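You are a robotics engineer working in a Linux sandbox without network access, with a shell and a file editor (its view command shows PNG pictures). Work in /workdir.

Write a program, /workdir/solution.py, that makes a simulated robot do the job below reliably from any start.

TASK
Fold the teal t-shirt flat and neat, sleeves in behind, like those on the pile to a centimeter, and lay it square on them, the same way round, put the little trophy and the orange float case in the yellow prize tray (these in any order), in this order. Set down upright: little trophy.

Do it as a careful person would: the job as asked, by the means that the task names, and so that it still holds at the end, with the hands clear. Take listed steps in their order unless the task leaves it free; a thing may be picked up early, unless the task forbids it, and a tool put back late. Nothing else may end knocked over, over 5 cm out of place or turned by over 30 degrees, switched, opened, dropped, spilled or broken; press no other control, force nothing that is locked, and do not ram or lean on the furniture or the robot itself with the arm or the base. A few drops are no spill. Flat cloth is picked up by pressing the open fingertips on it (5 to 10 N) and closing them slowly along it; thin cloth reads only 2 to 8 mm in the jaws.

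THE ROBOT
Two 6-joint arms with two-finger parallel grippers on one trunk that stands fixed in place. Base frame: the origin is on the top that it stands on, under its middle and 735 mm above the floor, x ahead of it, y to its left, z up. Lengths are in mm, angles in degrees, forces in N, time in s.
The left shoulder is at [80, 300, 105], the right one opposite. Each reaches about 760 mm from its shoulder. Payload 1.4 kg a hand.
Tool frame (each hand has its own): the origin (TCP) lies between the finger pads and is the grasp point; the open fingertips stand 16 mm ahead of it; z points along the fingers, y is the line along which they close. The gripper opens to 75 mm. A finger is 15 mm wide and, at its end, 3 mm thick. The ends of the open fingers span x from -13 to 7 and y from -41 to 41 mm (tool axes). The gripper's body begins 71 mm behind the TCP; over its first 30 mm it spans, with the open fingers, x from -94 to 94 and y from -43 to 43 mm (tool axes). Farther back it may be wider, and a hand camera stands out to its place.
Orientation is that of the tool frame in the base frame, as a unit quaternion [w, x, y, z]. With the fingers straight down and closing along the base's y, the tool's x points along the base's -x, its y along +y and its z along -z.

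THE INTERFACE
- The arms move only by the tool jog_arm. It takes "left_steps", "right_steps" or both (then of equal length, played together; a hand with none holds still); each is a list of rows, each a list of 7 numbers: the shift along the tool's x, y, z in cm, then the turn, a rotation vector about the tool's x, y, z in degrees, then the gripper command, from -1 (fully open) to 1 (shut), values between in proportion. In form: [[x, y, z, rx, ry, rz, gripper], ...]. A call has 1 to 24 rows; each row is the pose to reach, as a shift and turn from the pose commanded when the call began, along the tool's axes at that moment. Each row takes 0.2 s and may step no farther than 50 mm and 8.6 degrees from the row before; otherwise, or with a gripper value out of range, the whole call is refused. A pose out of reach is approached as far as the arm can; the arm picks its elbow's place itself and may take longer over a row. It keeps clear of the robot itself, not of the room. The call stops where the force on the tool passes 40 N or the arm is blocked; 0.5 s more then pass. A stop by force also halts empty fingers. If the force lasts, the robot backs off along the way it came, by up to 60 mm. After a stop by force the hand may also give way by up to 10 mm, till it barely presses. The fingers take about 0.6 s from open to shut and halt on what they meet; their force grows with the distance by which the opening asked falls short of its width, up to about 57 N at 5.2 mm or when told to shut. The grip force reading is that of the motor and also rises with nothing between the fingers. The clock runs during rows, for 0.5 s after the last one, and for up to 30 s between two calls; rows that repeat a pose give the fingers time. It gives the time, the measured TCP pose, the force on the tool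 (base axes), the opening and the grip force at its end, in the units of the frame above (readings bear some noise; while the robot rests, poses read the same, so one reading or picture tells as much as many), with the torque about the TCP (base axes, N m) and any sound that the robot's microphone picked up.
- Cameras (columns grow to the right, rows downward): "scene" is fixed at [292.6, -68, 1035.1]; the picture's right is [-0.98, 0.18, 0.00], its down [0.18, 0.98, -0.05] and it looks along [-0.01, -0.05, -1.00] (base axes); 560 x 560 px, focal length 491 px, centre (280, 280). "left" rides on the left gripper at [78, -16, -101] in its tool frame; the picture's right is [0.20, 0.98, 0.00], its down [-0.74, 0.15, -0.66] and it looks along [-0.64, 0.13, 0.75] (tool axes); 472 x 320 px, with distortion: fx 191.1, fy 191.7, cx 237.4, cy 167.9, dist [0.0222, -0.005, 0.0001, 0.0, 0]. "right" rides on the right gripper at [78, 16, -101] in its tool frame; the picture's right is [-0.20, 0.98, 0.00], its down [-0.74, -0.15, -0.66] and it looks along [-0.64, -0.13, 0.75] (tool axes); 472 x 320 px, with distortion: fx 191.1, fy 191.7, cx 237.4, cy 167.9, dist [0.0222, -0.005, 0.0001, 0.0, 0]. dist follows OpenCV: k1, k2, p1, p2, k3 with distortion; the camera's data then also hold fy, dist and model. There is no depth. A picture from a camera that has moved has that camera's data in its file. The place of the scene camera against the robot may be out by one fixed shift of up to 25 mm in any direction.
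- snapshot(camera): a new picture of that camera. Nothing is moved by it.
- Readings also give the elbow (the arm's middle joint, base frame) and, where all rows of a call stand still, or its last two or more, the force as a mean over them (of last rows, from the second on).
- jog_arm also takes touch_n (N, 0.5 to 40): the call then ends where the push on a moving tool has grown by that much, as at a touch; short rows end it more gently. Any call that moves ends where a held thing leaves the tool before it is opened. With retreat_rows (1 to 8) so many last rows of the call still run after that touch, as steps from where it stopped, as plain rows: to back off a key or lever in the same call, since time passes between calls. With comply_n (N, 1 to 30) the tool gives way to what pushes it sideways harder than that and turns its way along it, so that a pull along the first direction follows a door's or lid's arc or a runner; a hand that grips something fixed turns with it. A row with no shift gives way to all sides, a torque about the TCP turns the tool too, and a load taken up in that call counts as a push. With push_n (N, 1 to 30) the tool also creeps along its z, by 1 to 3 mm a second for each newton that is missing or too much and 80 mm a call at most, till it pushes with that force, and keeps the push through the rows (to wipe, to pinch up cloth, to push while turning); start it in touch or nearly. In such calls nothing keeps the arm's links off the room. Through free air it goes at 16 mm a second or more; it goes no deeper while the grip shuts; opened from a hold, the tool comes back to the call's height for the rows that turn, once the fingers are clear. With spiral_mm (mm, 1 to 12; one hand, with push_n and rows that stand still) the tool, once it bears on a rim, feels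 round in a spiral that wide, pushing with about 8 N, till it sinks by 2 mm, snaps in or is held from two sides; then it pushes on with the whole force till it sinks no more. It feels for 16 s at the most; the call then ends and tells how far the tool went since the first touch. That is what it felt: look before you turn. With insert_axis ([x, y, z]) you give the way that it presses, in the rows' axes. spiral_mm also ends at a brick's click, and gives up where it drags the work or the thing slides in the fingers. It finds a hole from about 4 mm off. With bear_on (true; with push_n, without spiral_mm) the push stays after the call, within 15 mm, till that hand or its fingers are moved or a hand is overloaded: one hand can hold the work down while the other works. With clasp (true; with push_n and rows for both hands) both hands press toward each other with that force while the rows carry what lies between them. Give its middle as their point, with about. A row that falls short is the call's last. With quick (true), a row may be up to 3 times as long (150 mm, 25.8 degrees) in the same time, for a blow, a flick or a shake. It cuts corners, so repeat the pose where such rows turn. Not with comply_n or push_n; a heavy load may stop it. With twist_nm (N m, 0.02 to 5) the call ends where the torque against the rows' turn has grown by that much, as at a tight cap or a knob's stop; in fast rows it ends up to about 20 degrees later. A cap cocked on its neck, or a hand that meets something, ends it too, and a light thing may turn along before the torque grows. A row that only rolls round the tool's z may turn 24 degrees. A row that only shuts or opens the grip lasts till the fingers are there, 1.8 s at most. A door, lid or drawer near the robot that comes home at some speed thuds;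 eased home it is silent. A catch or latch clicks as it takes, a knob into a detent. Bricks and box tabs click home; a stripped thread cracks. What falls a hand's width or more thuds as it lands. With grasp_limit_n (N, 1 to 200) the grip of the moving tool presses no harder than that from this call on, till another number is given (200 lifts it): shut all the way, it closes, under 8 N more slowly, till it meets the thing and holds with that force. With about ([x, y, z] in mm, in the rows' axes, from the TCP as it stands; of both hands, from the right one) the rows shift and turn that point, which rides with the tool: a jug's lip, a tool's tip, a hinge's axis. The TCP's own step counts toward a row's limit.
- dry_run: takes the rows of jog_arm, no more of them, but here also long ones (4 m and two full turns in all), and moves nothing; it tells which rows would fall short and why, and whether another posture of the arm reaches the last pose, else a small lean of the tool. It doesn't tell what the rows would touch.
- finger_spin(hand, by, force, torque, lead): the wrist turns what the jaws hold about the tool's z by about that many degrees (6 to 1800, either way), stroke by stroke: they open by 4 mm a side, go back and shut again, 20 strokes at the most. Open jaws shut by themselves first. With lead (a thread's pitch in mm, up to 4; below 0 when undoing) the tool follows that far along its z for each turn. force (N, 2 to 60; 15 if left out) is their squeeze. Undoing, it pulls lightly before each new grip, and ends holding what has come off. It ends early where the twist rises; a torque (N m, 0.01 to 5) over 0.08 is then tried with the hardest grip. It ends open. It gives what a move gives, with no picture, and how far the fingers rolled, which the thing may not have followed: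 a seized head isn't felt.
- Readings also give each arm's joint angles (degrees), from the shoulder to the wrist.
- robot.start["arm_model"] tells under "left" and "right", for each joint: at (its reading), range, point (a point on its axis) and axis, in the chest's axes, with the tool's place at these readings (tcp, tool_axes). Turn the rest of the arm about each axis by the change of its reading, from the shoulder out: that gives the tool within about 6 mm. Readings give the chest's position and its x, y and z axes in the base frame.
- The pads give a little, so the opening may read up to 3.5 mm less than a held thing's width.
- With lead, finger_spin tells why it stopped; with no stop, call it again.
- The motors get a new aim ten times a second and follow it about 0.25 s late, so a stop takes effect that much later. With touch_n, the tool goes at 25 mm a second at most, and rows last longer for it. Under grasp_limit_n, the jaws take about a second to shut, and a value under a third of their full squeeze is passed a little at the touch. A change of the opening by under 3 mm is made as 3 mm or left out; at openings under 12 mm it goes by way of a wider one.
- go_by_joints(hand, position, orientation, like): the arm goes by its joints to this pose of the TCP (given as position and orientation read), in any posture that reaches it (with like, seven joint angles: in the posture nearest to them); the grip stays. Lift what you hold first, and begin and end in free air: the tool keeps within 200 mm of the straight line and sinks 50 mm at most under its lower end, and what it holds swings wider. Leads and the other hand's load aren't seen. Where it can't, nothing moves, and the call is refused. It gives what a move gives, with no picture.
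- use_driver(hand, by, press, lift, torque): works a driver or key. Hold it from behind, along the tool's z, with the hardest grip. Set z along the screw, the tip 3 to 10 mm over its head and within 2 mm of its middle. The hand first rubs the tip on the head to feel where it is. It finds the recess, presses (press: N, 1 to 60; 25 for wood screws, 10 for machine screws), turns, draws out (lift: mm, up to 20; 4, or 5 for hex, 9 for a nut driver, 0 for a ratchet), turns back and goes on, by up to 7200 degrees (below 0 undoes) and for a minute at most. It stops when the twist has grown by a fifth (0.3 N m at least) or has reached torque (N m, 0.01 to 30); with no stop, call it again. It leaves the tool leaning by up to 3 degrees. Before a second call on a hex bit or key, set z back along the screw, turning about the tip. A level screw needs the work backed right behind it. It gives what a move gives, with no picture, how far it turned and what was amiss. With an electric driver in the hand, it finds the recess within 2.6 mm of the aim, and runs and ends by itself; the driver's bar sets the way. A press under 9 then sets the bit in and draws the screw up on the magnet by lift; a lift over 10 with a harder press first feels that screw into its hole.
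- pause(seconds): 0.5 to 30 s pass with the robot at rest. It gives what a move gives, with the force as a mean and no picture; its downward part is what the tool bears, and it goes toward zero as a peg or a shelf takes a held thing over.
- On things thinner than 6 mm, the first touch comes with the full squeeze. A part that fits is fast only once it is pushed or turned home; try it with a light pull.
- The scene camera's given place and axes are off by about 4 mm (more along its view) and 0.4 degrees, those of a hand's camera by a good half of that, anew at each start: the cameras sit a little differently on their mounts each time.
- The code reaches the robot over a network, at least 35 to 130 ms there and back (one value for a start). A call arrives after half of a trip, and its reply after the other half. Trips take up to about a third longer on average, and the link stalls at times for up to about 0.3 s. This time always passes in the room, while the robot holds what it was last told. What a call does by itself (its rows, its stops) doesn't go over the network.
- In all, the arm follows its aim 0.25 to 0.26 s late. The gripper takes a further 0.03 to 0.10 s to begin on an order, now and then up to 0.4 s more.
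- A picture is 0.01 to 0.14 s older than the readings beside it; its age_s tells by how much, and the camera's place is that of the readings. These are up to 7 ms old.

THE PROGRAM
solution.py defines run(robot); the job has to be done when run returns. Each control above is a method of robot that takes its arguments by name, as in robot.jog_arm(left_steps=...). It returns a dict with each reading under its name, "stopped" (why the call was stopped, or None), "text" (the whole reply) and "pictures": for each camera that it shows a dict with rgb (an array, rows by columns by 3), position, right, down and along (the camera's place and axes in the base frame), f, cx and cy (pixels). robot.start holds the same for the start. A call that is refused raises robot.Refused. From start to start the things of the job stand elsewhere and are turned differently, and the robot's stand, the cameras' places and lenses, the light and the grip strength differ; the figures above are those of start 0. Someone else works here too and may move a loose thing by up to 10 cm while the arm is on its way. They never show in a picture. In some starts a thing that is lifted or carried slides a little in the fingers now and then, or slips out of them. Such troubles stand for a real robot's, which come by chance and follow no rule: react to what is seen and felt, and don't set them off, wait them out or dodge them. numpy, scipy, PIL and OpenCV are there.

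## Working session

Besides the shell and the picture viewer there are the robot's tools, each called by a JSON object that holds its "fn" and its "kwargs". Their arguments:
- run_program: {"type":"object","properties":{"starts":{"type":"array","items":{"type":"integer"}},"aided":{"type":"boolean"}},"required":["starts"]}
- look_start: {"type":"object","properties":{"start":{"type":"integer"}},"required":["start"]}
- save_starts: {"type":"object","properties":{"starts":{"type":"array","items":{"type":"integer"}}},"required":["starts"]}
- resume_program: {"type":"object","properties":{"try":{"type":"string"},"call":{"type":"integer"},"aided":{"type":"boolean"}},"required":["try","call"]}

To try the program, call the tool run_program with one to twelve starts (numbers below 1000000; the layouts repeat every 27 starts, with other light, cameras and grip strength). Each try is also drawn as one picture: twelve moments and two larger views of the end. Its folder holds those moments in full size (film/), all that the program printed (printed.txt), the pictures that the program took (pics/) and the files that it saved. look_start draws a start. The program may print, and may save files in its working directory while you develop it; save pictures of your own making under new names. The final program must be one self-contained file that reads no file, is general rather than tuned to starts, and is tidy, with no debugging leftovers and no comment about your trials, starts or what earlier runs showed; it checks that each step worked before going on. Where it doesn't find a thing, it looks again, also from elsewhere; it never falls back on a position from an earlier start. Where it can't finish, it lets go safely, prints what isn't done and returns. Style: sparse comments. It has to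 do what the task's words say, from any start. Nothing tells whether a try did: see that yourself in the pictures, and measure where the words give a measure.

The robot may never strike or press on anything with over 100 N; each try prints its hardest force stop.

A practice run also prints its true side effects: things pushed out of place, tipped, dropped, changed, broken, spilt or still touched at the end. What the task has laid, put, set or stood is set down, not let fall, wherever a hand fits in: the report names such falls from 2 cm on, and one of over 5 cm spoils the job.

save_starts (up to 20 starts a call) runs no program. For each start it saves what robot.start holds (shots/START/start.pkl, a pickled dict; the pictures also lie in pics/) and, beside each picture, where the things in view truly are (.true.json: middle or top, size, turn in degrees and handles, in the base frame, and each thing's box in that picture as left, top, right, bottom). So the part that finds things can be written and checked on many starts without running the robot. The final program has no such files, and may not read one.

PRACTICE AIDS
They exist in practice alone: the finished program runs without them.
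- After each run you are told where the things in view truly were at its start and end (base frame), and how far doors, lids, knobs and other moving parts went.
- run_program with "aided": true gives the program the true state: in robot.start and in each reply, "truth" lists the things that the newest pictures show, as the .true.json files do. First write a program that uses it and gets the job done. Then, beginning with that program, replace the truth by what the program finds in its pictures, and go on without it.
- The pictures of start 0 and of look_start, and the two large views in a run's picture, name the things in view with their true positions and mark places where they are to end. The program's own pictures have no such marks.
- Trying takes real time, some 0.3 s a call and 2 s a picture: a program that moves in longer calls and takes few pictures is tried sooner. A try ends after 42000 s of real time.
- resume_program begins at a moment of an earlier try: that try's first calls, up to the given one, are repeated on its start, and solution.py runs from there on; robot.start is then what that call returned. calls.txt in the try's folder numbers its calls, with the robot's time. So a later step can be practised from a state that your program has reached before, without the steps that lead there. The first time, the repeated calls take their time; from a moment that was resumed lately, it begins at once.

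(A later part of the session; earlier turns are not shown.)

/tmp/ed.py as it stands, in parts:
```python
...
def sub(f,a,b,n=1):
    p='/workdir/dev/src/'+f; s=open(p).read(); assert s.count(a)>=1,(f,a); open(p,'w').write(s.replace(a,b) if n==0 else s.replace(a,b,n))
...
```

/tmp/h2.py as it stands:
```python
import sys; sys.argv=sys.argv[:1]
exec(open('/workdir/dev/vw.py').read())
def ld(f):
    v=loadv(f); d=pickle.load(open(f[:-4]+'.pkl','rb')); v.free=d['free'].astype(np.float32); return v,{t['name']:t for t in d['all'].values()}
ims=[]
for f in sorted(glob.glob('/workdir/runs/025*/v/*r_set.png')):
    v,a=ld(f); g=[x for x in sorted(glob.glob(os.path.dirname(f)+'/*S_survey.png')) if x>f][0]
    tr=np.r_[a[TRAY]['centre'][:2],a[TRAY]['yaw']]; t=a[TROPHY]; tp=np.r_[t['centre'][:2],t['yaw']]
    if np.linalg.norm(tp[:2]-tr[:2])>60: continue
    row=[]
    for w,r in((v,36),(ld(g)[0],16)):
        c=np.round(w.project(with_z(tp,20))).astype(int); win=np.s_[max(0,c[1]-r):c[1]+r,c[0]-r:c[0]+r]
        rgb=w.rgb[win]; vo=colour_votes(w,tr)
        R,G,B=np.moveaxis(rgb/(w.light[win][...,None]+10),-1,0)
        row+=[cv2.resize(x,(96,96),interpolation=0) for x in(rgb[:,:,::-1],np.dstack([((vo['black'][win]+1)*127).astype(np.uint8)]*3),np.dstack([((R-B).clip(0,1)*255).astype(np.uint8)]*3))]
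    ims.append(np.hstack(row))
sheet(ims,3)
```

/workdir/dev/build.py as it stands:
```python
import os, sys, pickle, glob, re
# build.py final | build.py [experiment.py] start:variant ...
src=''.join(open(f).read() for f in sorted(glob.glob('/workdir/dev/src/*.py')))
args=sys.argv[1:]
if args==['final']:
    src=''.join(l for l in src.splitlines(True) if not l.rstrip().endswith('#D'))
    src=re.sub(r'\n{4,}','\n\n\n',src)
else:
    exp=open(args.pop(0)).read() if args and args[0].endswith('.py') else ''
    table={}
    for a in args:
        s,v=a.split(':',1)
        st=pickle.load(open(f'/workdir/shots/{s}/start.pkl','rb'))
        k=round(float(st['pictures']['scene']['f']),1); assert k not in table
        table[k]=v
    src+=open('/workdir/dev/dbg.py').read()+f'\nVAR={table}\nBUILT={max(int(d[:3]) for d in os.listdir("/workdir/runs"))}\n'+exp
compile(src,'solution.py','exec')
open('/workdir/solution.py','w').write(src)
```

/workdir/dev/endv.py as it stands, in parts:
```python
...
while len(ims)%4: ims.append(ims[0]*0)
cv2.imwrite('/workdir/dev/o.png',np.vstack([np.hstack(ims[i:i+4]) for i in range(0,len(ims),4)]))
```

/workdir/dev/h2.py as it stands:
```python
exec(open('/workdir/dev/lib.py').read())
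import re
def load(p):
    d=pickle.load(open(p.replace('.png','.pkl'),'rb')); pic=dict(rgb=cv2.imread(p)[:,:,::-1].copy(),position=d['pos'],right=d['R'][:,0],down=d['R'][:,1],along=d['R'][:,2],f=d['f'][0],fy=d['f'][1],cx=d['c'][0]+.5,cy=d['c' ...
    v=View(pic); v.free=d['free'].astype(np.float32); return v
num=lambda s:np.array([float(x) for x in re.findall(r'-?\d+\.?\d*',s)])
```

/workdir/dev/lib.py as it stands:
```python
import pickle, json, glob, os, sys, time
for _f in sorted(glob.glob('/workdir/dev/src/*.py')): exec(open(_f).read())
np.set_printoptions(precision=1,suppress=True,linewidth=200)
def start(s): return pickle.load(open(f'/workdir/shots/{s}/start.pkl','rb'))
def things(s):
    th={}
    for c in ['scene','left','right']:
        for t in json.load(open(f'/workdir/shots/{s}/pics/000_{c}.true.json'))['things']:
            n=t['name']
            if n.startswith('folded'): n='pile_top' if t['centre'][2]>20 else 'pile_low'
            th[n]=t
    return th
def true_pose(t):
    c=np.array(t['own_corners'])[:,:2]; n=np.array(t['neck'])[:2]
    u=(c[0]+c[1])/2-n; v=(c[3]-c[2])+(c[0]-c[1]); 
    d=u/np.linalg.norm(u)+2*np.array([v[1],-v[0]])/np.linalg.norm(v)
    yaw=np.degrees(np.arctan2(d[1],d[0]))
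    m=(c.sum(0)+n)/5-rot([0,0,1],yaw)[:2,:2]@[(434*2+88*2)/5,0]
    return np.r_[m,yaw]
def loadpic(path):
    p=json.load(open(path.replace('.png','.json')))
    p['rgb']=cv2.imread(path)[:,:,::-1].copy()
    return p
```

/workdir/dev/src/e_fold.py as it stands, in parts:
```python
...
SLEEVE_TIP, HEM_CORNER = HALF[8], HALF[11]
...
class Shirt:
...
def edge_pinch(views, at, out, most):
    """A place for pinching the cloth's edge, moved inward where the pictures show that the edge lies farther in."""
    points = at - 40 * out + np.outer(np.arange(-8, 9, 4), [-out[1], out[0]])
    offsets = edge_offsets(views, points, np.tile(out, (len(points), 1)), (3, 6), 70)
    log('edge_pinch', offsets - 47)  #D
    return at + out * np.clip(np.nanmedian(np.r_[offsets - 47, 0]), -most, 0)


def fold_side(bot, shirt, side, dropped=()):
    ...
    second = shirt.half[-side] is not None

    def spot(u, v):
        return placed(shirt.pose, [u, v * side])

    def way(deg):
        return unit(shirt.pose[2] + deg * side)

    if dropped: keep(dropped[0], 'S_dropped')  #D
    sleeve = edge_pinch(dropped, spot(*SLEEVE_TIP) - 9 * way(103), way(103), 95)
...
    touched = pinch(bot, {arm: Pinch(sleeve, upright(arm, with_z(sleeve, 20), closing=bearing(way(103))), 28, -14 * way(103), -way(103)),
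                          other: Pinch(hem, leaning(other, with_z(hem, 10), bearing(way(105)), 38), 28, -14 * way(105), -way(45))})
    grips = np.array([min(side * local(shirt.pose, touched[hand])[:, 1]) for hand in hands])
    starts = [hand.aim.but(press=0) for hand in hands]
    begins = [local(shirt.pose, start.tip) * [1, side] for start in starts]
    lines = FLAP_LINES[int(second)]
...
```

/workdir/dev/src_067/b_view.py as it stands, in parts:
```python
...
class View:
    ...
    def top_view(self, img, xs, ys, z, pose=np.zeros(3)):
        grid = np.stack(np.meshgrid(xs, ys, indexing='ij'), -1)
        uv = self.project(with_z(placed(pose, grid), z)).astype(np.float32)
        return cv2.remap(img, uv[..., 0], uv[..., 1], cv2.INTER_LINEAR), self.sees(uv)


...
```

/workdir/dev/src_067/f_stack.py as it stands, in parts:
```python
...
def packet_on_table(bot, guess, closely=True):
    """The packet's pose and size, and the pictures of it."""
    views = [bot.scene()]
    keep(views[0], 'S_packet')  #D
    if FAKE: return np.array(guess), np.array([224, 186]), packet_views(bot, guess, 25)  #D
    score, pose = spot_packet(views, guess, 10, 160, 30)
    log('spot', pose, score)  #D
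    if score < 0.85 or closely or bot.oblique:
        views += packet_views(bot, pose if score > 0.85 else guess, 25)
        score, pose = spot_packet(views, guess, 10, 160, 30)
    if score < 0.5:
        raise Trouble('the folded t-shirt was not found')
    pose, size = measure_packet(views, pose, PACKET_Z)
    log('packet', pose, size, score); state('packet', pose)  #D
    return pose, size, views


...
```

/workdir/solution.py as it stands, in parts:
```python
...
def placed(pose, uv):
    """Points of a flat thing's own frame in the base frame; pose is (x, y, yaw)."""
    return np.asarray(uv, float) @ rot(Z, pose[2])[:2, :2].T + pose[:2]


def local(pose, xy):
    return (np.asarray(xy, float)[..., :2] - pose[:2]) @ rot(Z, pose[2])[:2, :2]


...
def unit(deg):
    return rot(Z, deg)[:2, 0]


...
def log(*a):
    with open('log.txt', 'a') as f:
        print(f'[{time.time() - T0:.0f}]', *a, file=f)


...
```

```bash
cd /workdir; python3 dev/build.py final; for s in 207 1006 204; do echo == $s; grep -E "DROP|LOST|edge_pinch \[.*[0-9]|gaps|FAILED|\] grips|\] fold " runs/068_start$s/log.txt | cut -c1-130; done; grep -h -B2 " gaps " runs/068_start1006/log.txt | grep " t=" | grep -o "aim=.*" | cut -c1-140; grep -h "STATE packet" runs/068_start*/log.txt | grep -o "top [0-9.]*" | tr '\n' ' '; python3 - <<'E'
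import glob,cv2,numpy as np,pickle
exec(open('/workdir/dev/h2.py').read())
ims=[]
for s in (200,201,202,203,204,206,207,208,209,210):
    fs=sorted(glob.glob(f'/workdir/runs/068_start{s}/v/*S_*.png'))
    pick=[f for f in fs if 'S_dropped' in f][:1] or [f for f in fs if 'S_flap' in f][:1]
    pick+=[f for f in fs if 'S_flap' in f][-1:]+([f for f in fs if 'S_packet' in f][-1:] or fs[-1:])
    row=[]
    for f in pick:
        v=load(f); im,_=v.top_view(v.rgb,np.arange(620,30,-3.0),np.arange(200,-200,-3.0),5); row.append(im[:,:,::-1].copy())
    cv2.putText(row[0],str(s),(2,14),0,0.5,(0,255,255),2); ims.append(np.hstack(row))
while len(ims)%3: ims.append(ims[0]*0)
cv2.imwrite('/workdir/dev/o.png',np.vstack([np.hstack(ims[i:i+3]) for i in range(0,len(ims),3)]))
E
```

```text
== 207
[383] gaps [1.9, 1.6]
[383] grips [238.6 147. ] ends [-37.6  40. ]
[732] fold 1 [93.6 93.9 93.4 92.1 89.9 90.7 89.6 89.4 89.4 88.9 90.4 88.5]
[990] gaps [1.9, 1.9]
[990] grips [238.3 148.1] ends [-44.   30.9]
[1134] DROPPED (1, 0, 8) [0.0, 1.9]
[1166] LOST range(6, 11)
[1296] edge_pinch [-5.8 -6.7 -7.8 -8.5 -8.3]
[1374] gaps [0.0, 1.9]
[1516] gaps [0.0]
[1656] gaps [0.0]
[1799] gaps [0.0]
[1827] FAILED Traceback (most recent call last):
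== 1006
[421] gaps [1.8, 1.9]
[421] grips [238.6 149.6] ends [-37.6  37.4]
[816] fold 1 [89.8 90.8 89.8 88.4 87.9 89.1 89.2 89.7 88.1 87.1 86.  83.6]
[1086] gaps [1.8, 1.8]
[1086] grips [238.9 149.2] ends [-38.4  29.8]
[1391] fold -1 [-79.8 -82.4 -83.3 -84.7 -85.2 -85.5 -86.2 -86.8 -86.9 -87.  -86.7 -85. ]
[1491] gaps [2.4, 3.0]
[1491] corners [12.9 90.1] [ 11.6 -80.3] grips [32.9 65. ] [ 30.4 -59. ] middle -0.7955948718624111
== 204
[410] gaps [1.7, 1.8]
[410] grips [237.9 147.8] ends [-36.9  39.2]
[551] DROPPED (0, 0, 4) [0.0, 1.8]
[586] LOST range(0, 6)
[703] edge_pinch [-57.2 -55.7 -54.6 -54.3 -52.8]
[703] edge_pinch [  nan -17.5 -16.8 -15.1 -13.5]
[802] gaps [1.8, 2.0]
[802] grips [184.7 132. ] ends [16.3 55. ]
[1093] fold 1 [75.4 89.5 87.6 86.4 84.1 84.7 85.8 85.  83.8 81.7 81.9 81.6]
[1355] gaps [1.5, 1.5]
[1355] grips [237.8 147. ] ends [-32.6  38.7]
[1616] fold -1 [-78.1 -80.7 -83.8 -86.2 -89.9 -92.  -94.3 -95.2 -94.9 -93.8 -91.9 -90. ]
[1730] gaps [2.0, 2.9]
[1730] corners [ 9.9 89.5] [ 10. -79.] grips [29.3 68.7] [ 29.2 -58. ] middle -6.290963577940051
aim=[181.4 182.6   3.3] d=[-1.2  4.5  0.3] dr=[ 0.9  0.3 -0.5] F=[-0.4  3.2  7.5] gap=1.8 gf=54.0 
aim=[503.2  89.5   4.4] d=[ 0.2  8.3 -1.5] dr=[ 0.9 -0.5  0.6] F=[1.1 3.8 5.2] gap=1.9 gf=54.4 
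aim=[ 183.1 -186.8    1.1] d=[-3.6 -4.5 -0.3] dr=[-0.2  0.6  0.4] F=[ 0.3 -2.6  5.5] gap=1.8 gf=54.1 
aim=[505.3 -95.1   3.4] d=[  1.1 -10.6  -1. ] dr=[-0.5 -0.7 -0.4] F=[ 0.8 -3.5  6.8] gap=1.8 gf=53.6 
aim=[117.7 104.5   9.1] d=[-4.7  1.6 -0.2] dr=[0.1 1.2 0.2] F=[-2.7  2.4  7.5] gap=2.4 gf=54.4 
aim=[124.2 -22.7   5.6] d=[-5.1 -5.3 -0.4] dr=[-0.8  0.6 -0.1] F=[-1.4 -2.8  7.3] gap=3.0 gf=54.3 
top 33.0 top 34.0 top 33.0 top 36.0 top 39.0 top 41.0 top 41.0 top 41.0 top 39.0 top 43.0 
```

View /workdir/dev/o.png

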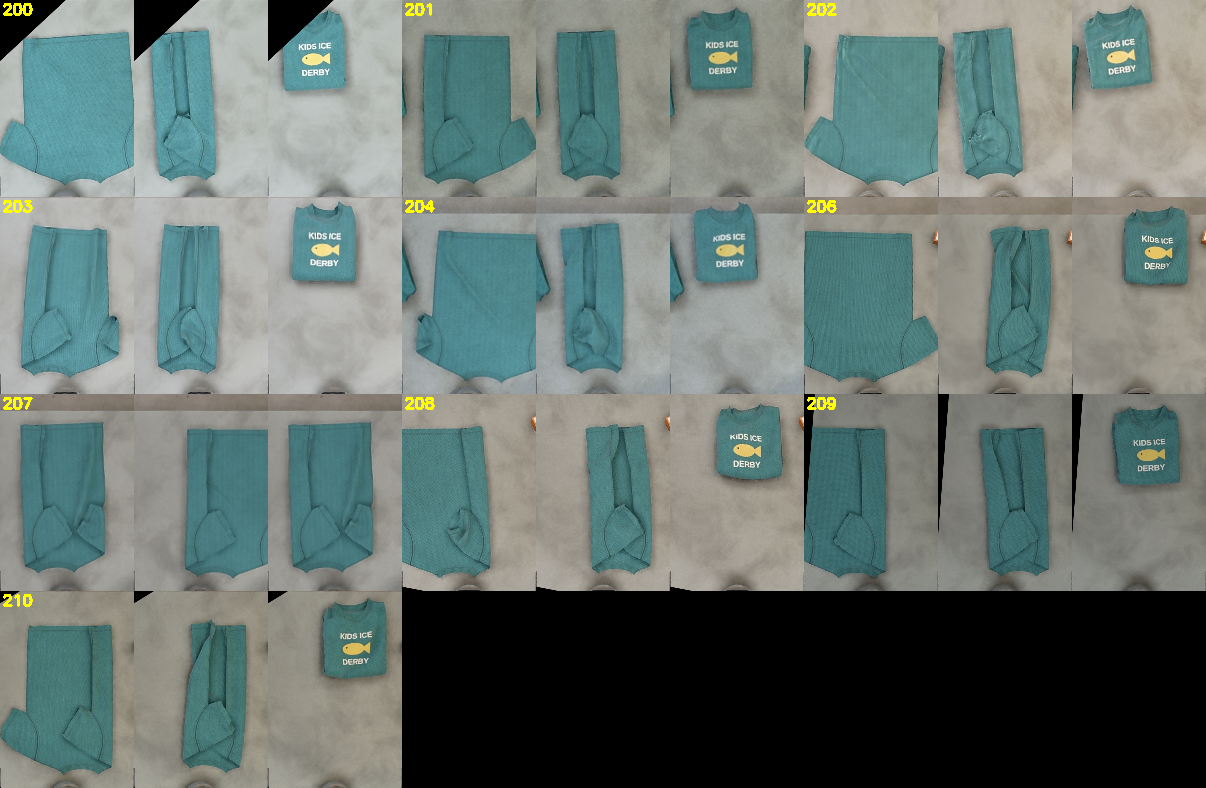

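```bash
cd /workdir; cat > /tmp/e5.py <<'E'
import sys; sys.path.insert(0,'/tmp')
from ed import *
sub('e_fold.py','points = at - 40 * out','points = at - 50 * out')
sub('e_fold.py','(3, 6), 70)','(3, 6), 90)')
sub('e_fold.py','offsets - 47','offsets - 57',0)
sub('e_fold.py','way(103), 95)','way(103), 105)')
E
python3 /tmp/e5.py; python3 dev/build.py final; cat > /tmp/t.py <<'E'
import glob,re
exec(open('/workdir/dev/h2.py').read())
exec(open('/workdir/solution.py').read())
for s in (200,201,202,203,204,206,207,210):
    f=glob.glob(f'/workdir/runs/068_start{s}/v/*S_dropped.png')[0]; v=load(f)
    L=open(f'/workdir/runs/068_start{s}/log.txt').read().split('\n'); i=[k for k,l in enumerate(L) if 'S_dropped' in l][0]
    pose=num([l for l in L[:i] if '] track' in l][-1].split('track')[1])[:3]
    side=int([l for l in L[i:]+['] fold -1'] if '] fold ' in l][0].split('fold')[1].split()[0])
    way=lambda d: unit(pose[2]+d*side); spot=lambda u,w: placed(pose,[u,w*side])
    a=spot(*SLEEVE_TIP)-9*way(103); b=spot(*(HEM_CORNER-[14.5,6]))
    print(s,side,np.round(local(pose,edge_pinch([v],a,way(103),105))),np.round(local(pose,edge_pinch([v],b,way(105),30))), np.round(local(pose,edge_pinch((),a,way(103),105))))
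E
python3 /tmp/t.py; grep -n -E "\b(log|keep|peek|FAKE|truth|corners_log|save_cal|drop|LAST)\b" solution.py; awk 'length>150' solution.py; diff dev/final_067.py solution.py
```

```text
200 1 [103. 236.] [422. 161.] [100. 251.]
201 -1 [ 102. -240.] [ 422. -160.] [ 100. -251.]
202 1 [103. 237.] [427. 142.] [100. 251.]
203 -1 [ 113. -192.] [ 427. -138.] [ 100. -251.]
204 1 [112. 198.] [425. 146.] [100. 251.]
206 -1 [ 102. -240.] [ 425. -147.] [ 100. -251.]
207 -1 [ 123. -149.] [ 423. -154.] [ 100. -251.]
210 1 [103. 238.] [422. 158.] [100. 251.]
171:        """A nearly straight elbow follows badly, so it has to keep some bend."""
296:    log_top = np.log(top + 10)
1001,1007c1001,1005
<     """Closes the fingers on cloth till they squeeze; a layer that springs out of them ends a call early."""
<     for _ in range(3):
<         with suppress(Slip):
<             bot.move(ways)
<             if all(bot.squeeze(arm) > 20 for arm in ways):
<                 return
<         ways = {arm: way[-2:] for arm, way in ways.items()}
---
>     """Closes the fingers on cloth; a layer that springs out of them ends the call early, and the rest follows."""
>     try:
>         bot.move(ways)
>     except Slip:
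>         bot.move({arm: way[-2:] for arm, way in ways.items()})
1025c1023,1024
<         left = {arm: p for arm, p in left.items() if bot.opening(arm) < least}
---
>         # Fingers that stall on the table look as if they held cloth, but they hardly squeeze.
>         left = {arm: p for arm, p in left.items() if bot.opening(arm) < least or bot.squeeze(arm) < 4}
1031a1031,1034
> def holding(bot, arms):
>     return all(bot.opening(arm) > 0.4 for arm in arms)
> 
> 
1033c1036
<     if any(bot.opening(arm) < 0.4 for arm in arms):
---
>     if not holding(bot, arms):
1125,1126c1128,1138
< def fold_side(bot, shirt, side):
<     """Lays one side with its sleeve over the back: the near hand takes the sleeve, the far one the hem."""
---
> def edge_pinch(views, at, out, most):
>     """A place for pinching the cloth's edge, moved inward where the pictures show that the edge lies farther in."""
>     points = at - 50 * out + np.outer(np.arange(-8, 9, 4), [-out[1], out[0]])
>     offsets = edge_offsets(views, points, np.tile(out, (len(points), 1)), (3, 6), 90)
>     return at + out * np.clip(np.nanmedian(np.r_[offsets - 57, 0]), -most, 0)
> 
> 
> def fold_side(bot, shirt, side, dropped=()):
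>     """Lays one side with its sleeve over the back: the near hand takes the sleeve, the far one the hem.
> 
>     If the cloth slips early, it is laid back and None is given; a second go gets the pictures of it as `dropped`."""
1136c1148,1149
<     sleeve, hem = spot(*SLEEVE_TIP) - 9 * way(103), spot(*(HEM_CORNER - [14.5, 6]))
---
>     sleeve = edge_pinch(dropped, spot(*SLEEVE_TIP) - 9 * way(103), way(103), 105)
>     hem = edge_pinch(dropped, spot(*(HEM_CORNER - [14.5, 6])), way(105), 30)
1142c1155,1156
<     ends = 2 * FLAP_LINES[int(second)] - grips + SHORT
---
>     lines = FLAP_LINES[int(second)]
>     tops, ends = np.clip(0.8 * (grips - lines), 25, FLAP_TOP), 2 * lines - grips + SHORT
1152c1166
<         tip = with_z(spot(u, v - gone), min(start.tip[2] + 3 + 8 * min(1, 6 * t) + gone, FLAP_TOP[k], FLAP_END[k] + 0.9 * (left + 12)))
---
>         tip = with_z(spot(u, v - gone), min(start.tip[2] + 3 + 8 * min(1, 6 * t) + gone, tops[k], FLAP_END[k] + 0.9 * (left + 12)))
1156,1157c1170,1171
<         bot.move(dict(zip(hands, ways)), step=45)
<         check_held(bot, hands)
---
>         with suppress(Slip):
>             bot.move(dict(zip(hands, ways)), step=45)
1160a1175,1177
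>     def open_out(last):
>         draw([[at(k, t / 16) for t in range(last, -1, -1)] + [at(k, 0).shifted(with_z(12 * way(90), 0)), at(k, 0)] for k in (0, 1)])
> 
1164c1181,1185
<         if attempt or not sure or excess_width(view, shirt, side, SHORT / 2)[1] > -5:
---
>             if part[0] < 11 and not holding(bot, hands):
>                 open_out(part[2])
>                 let_go(bot, dict.fromkeys(hands, 15 * way(90)), 28)
>                 return None
>         if attempt or not sure or not holding(bot, hands) or excess_width(view, shirt, side, SHORT / 2)[1] > -5:
1167c1188
<         draw([[at(k, t / 16) for t in range(14, -1, -1)] + [at(k, 0).shifted(with_z(12 * way(90), 0)), at(k, 0)] for k in (0, 1)])
---
>         open_out(14)
1239c1260,1262
<         views = fold_side(bot, shirt, side)
---
>         views = fold_side(bot, shirt, side) or fold_side(bot, shirt, side, shirt.track(bot))
>         if not views:
>             raise Trouble('the cloth keeps slipping out of the fingers')
```

```bash
cd /workdir; cp solution.py dev/final_069.py; cp -r dev/src dev/src_069; python3 -c "import solution"
```

```text
(no output)
```

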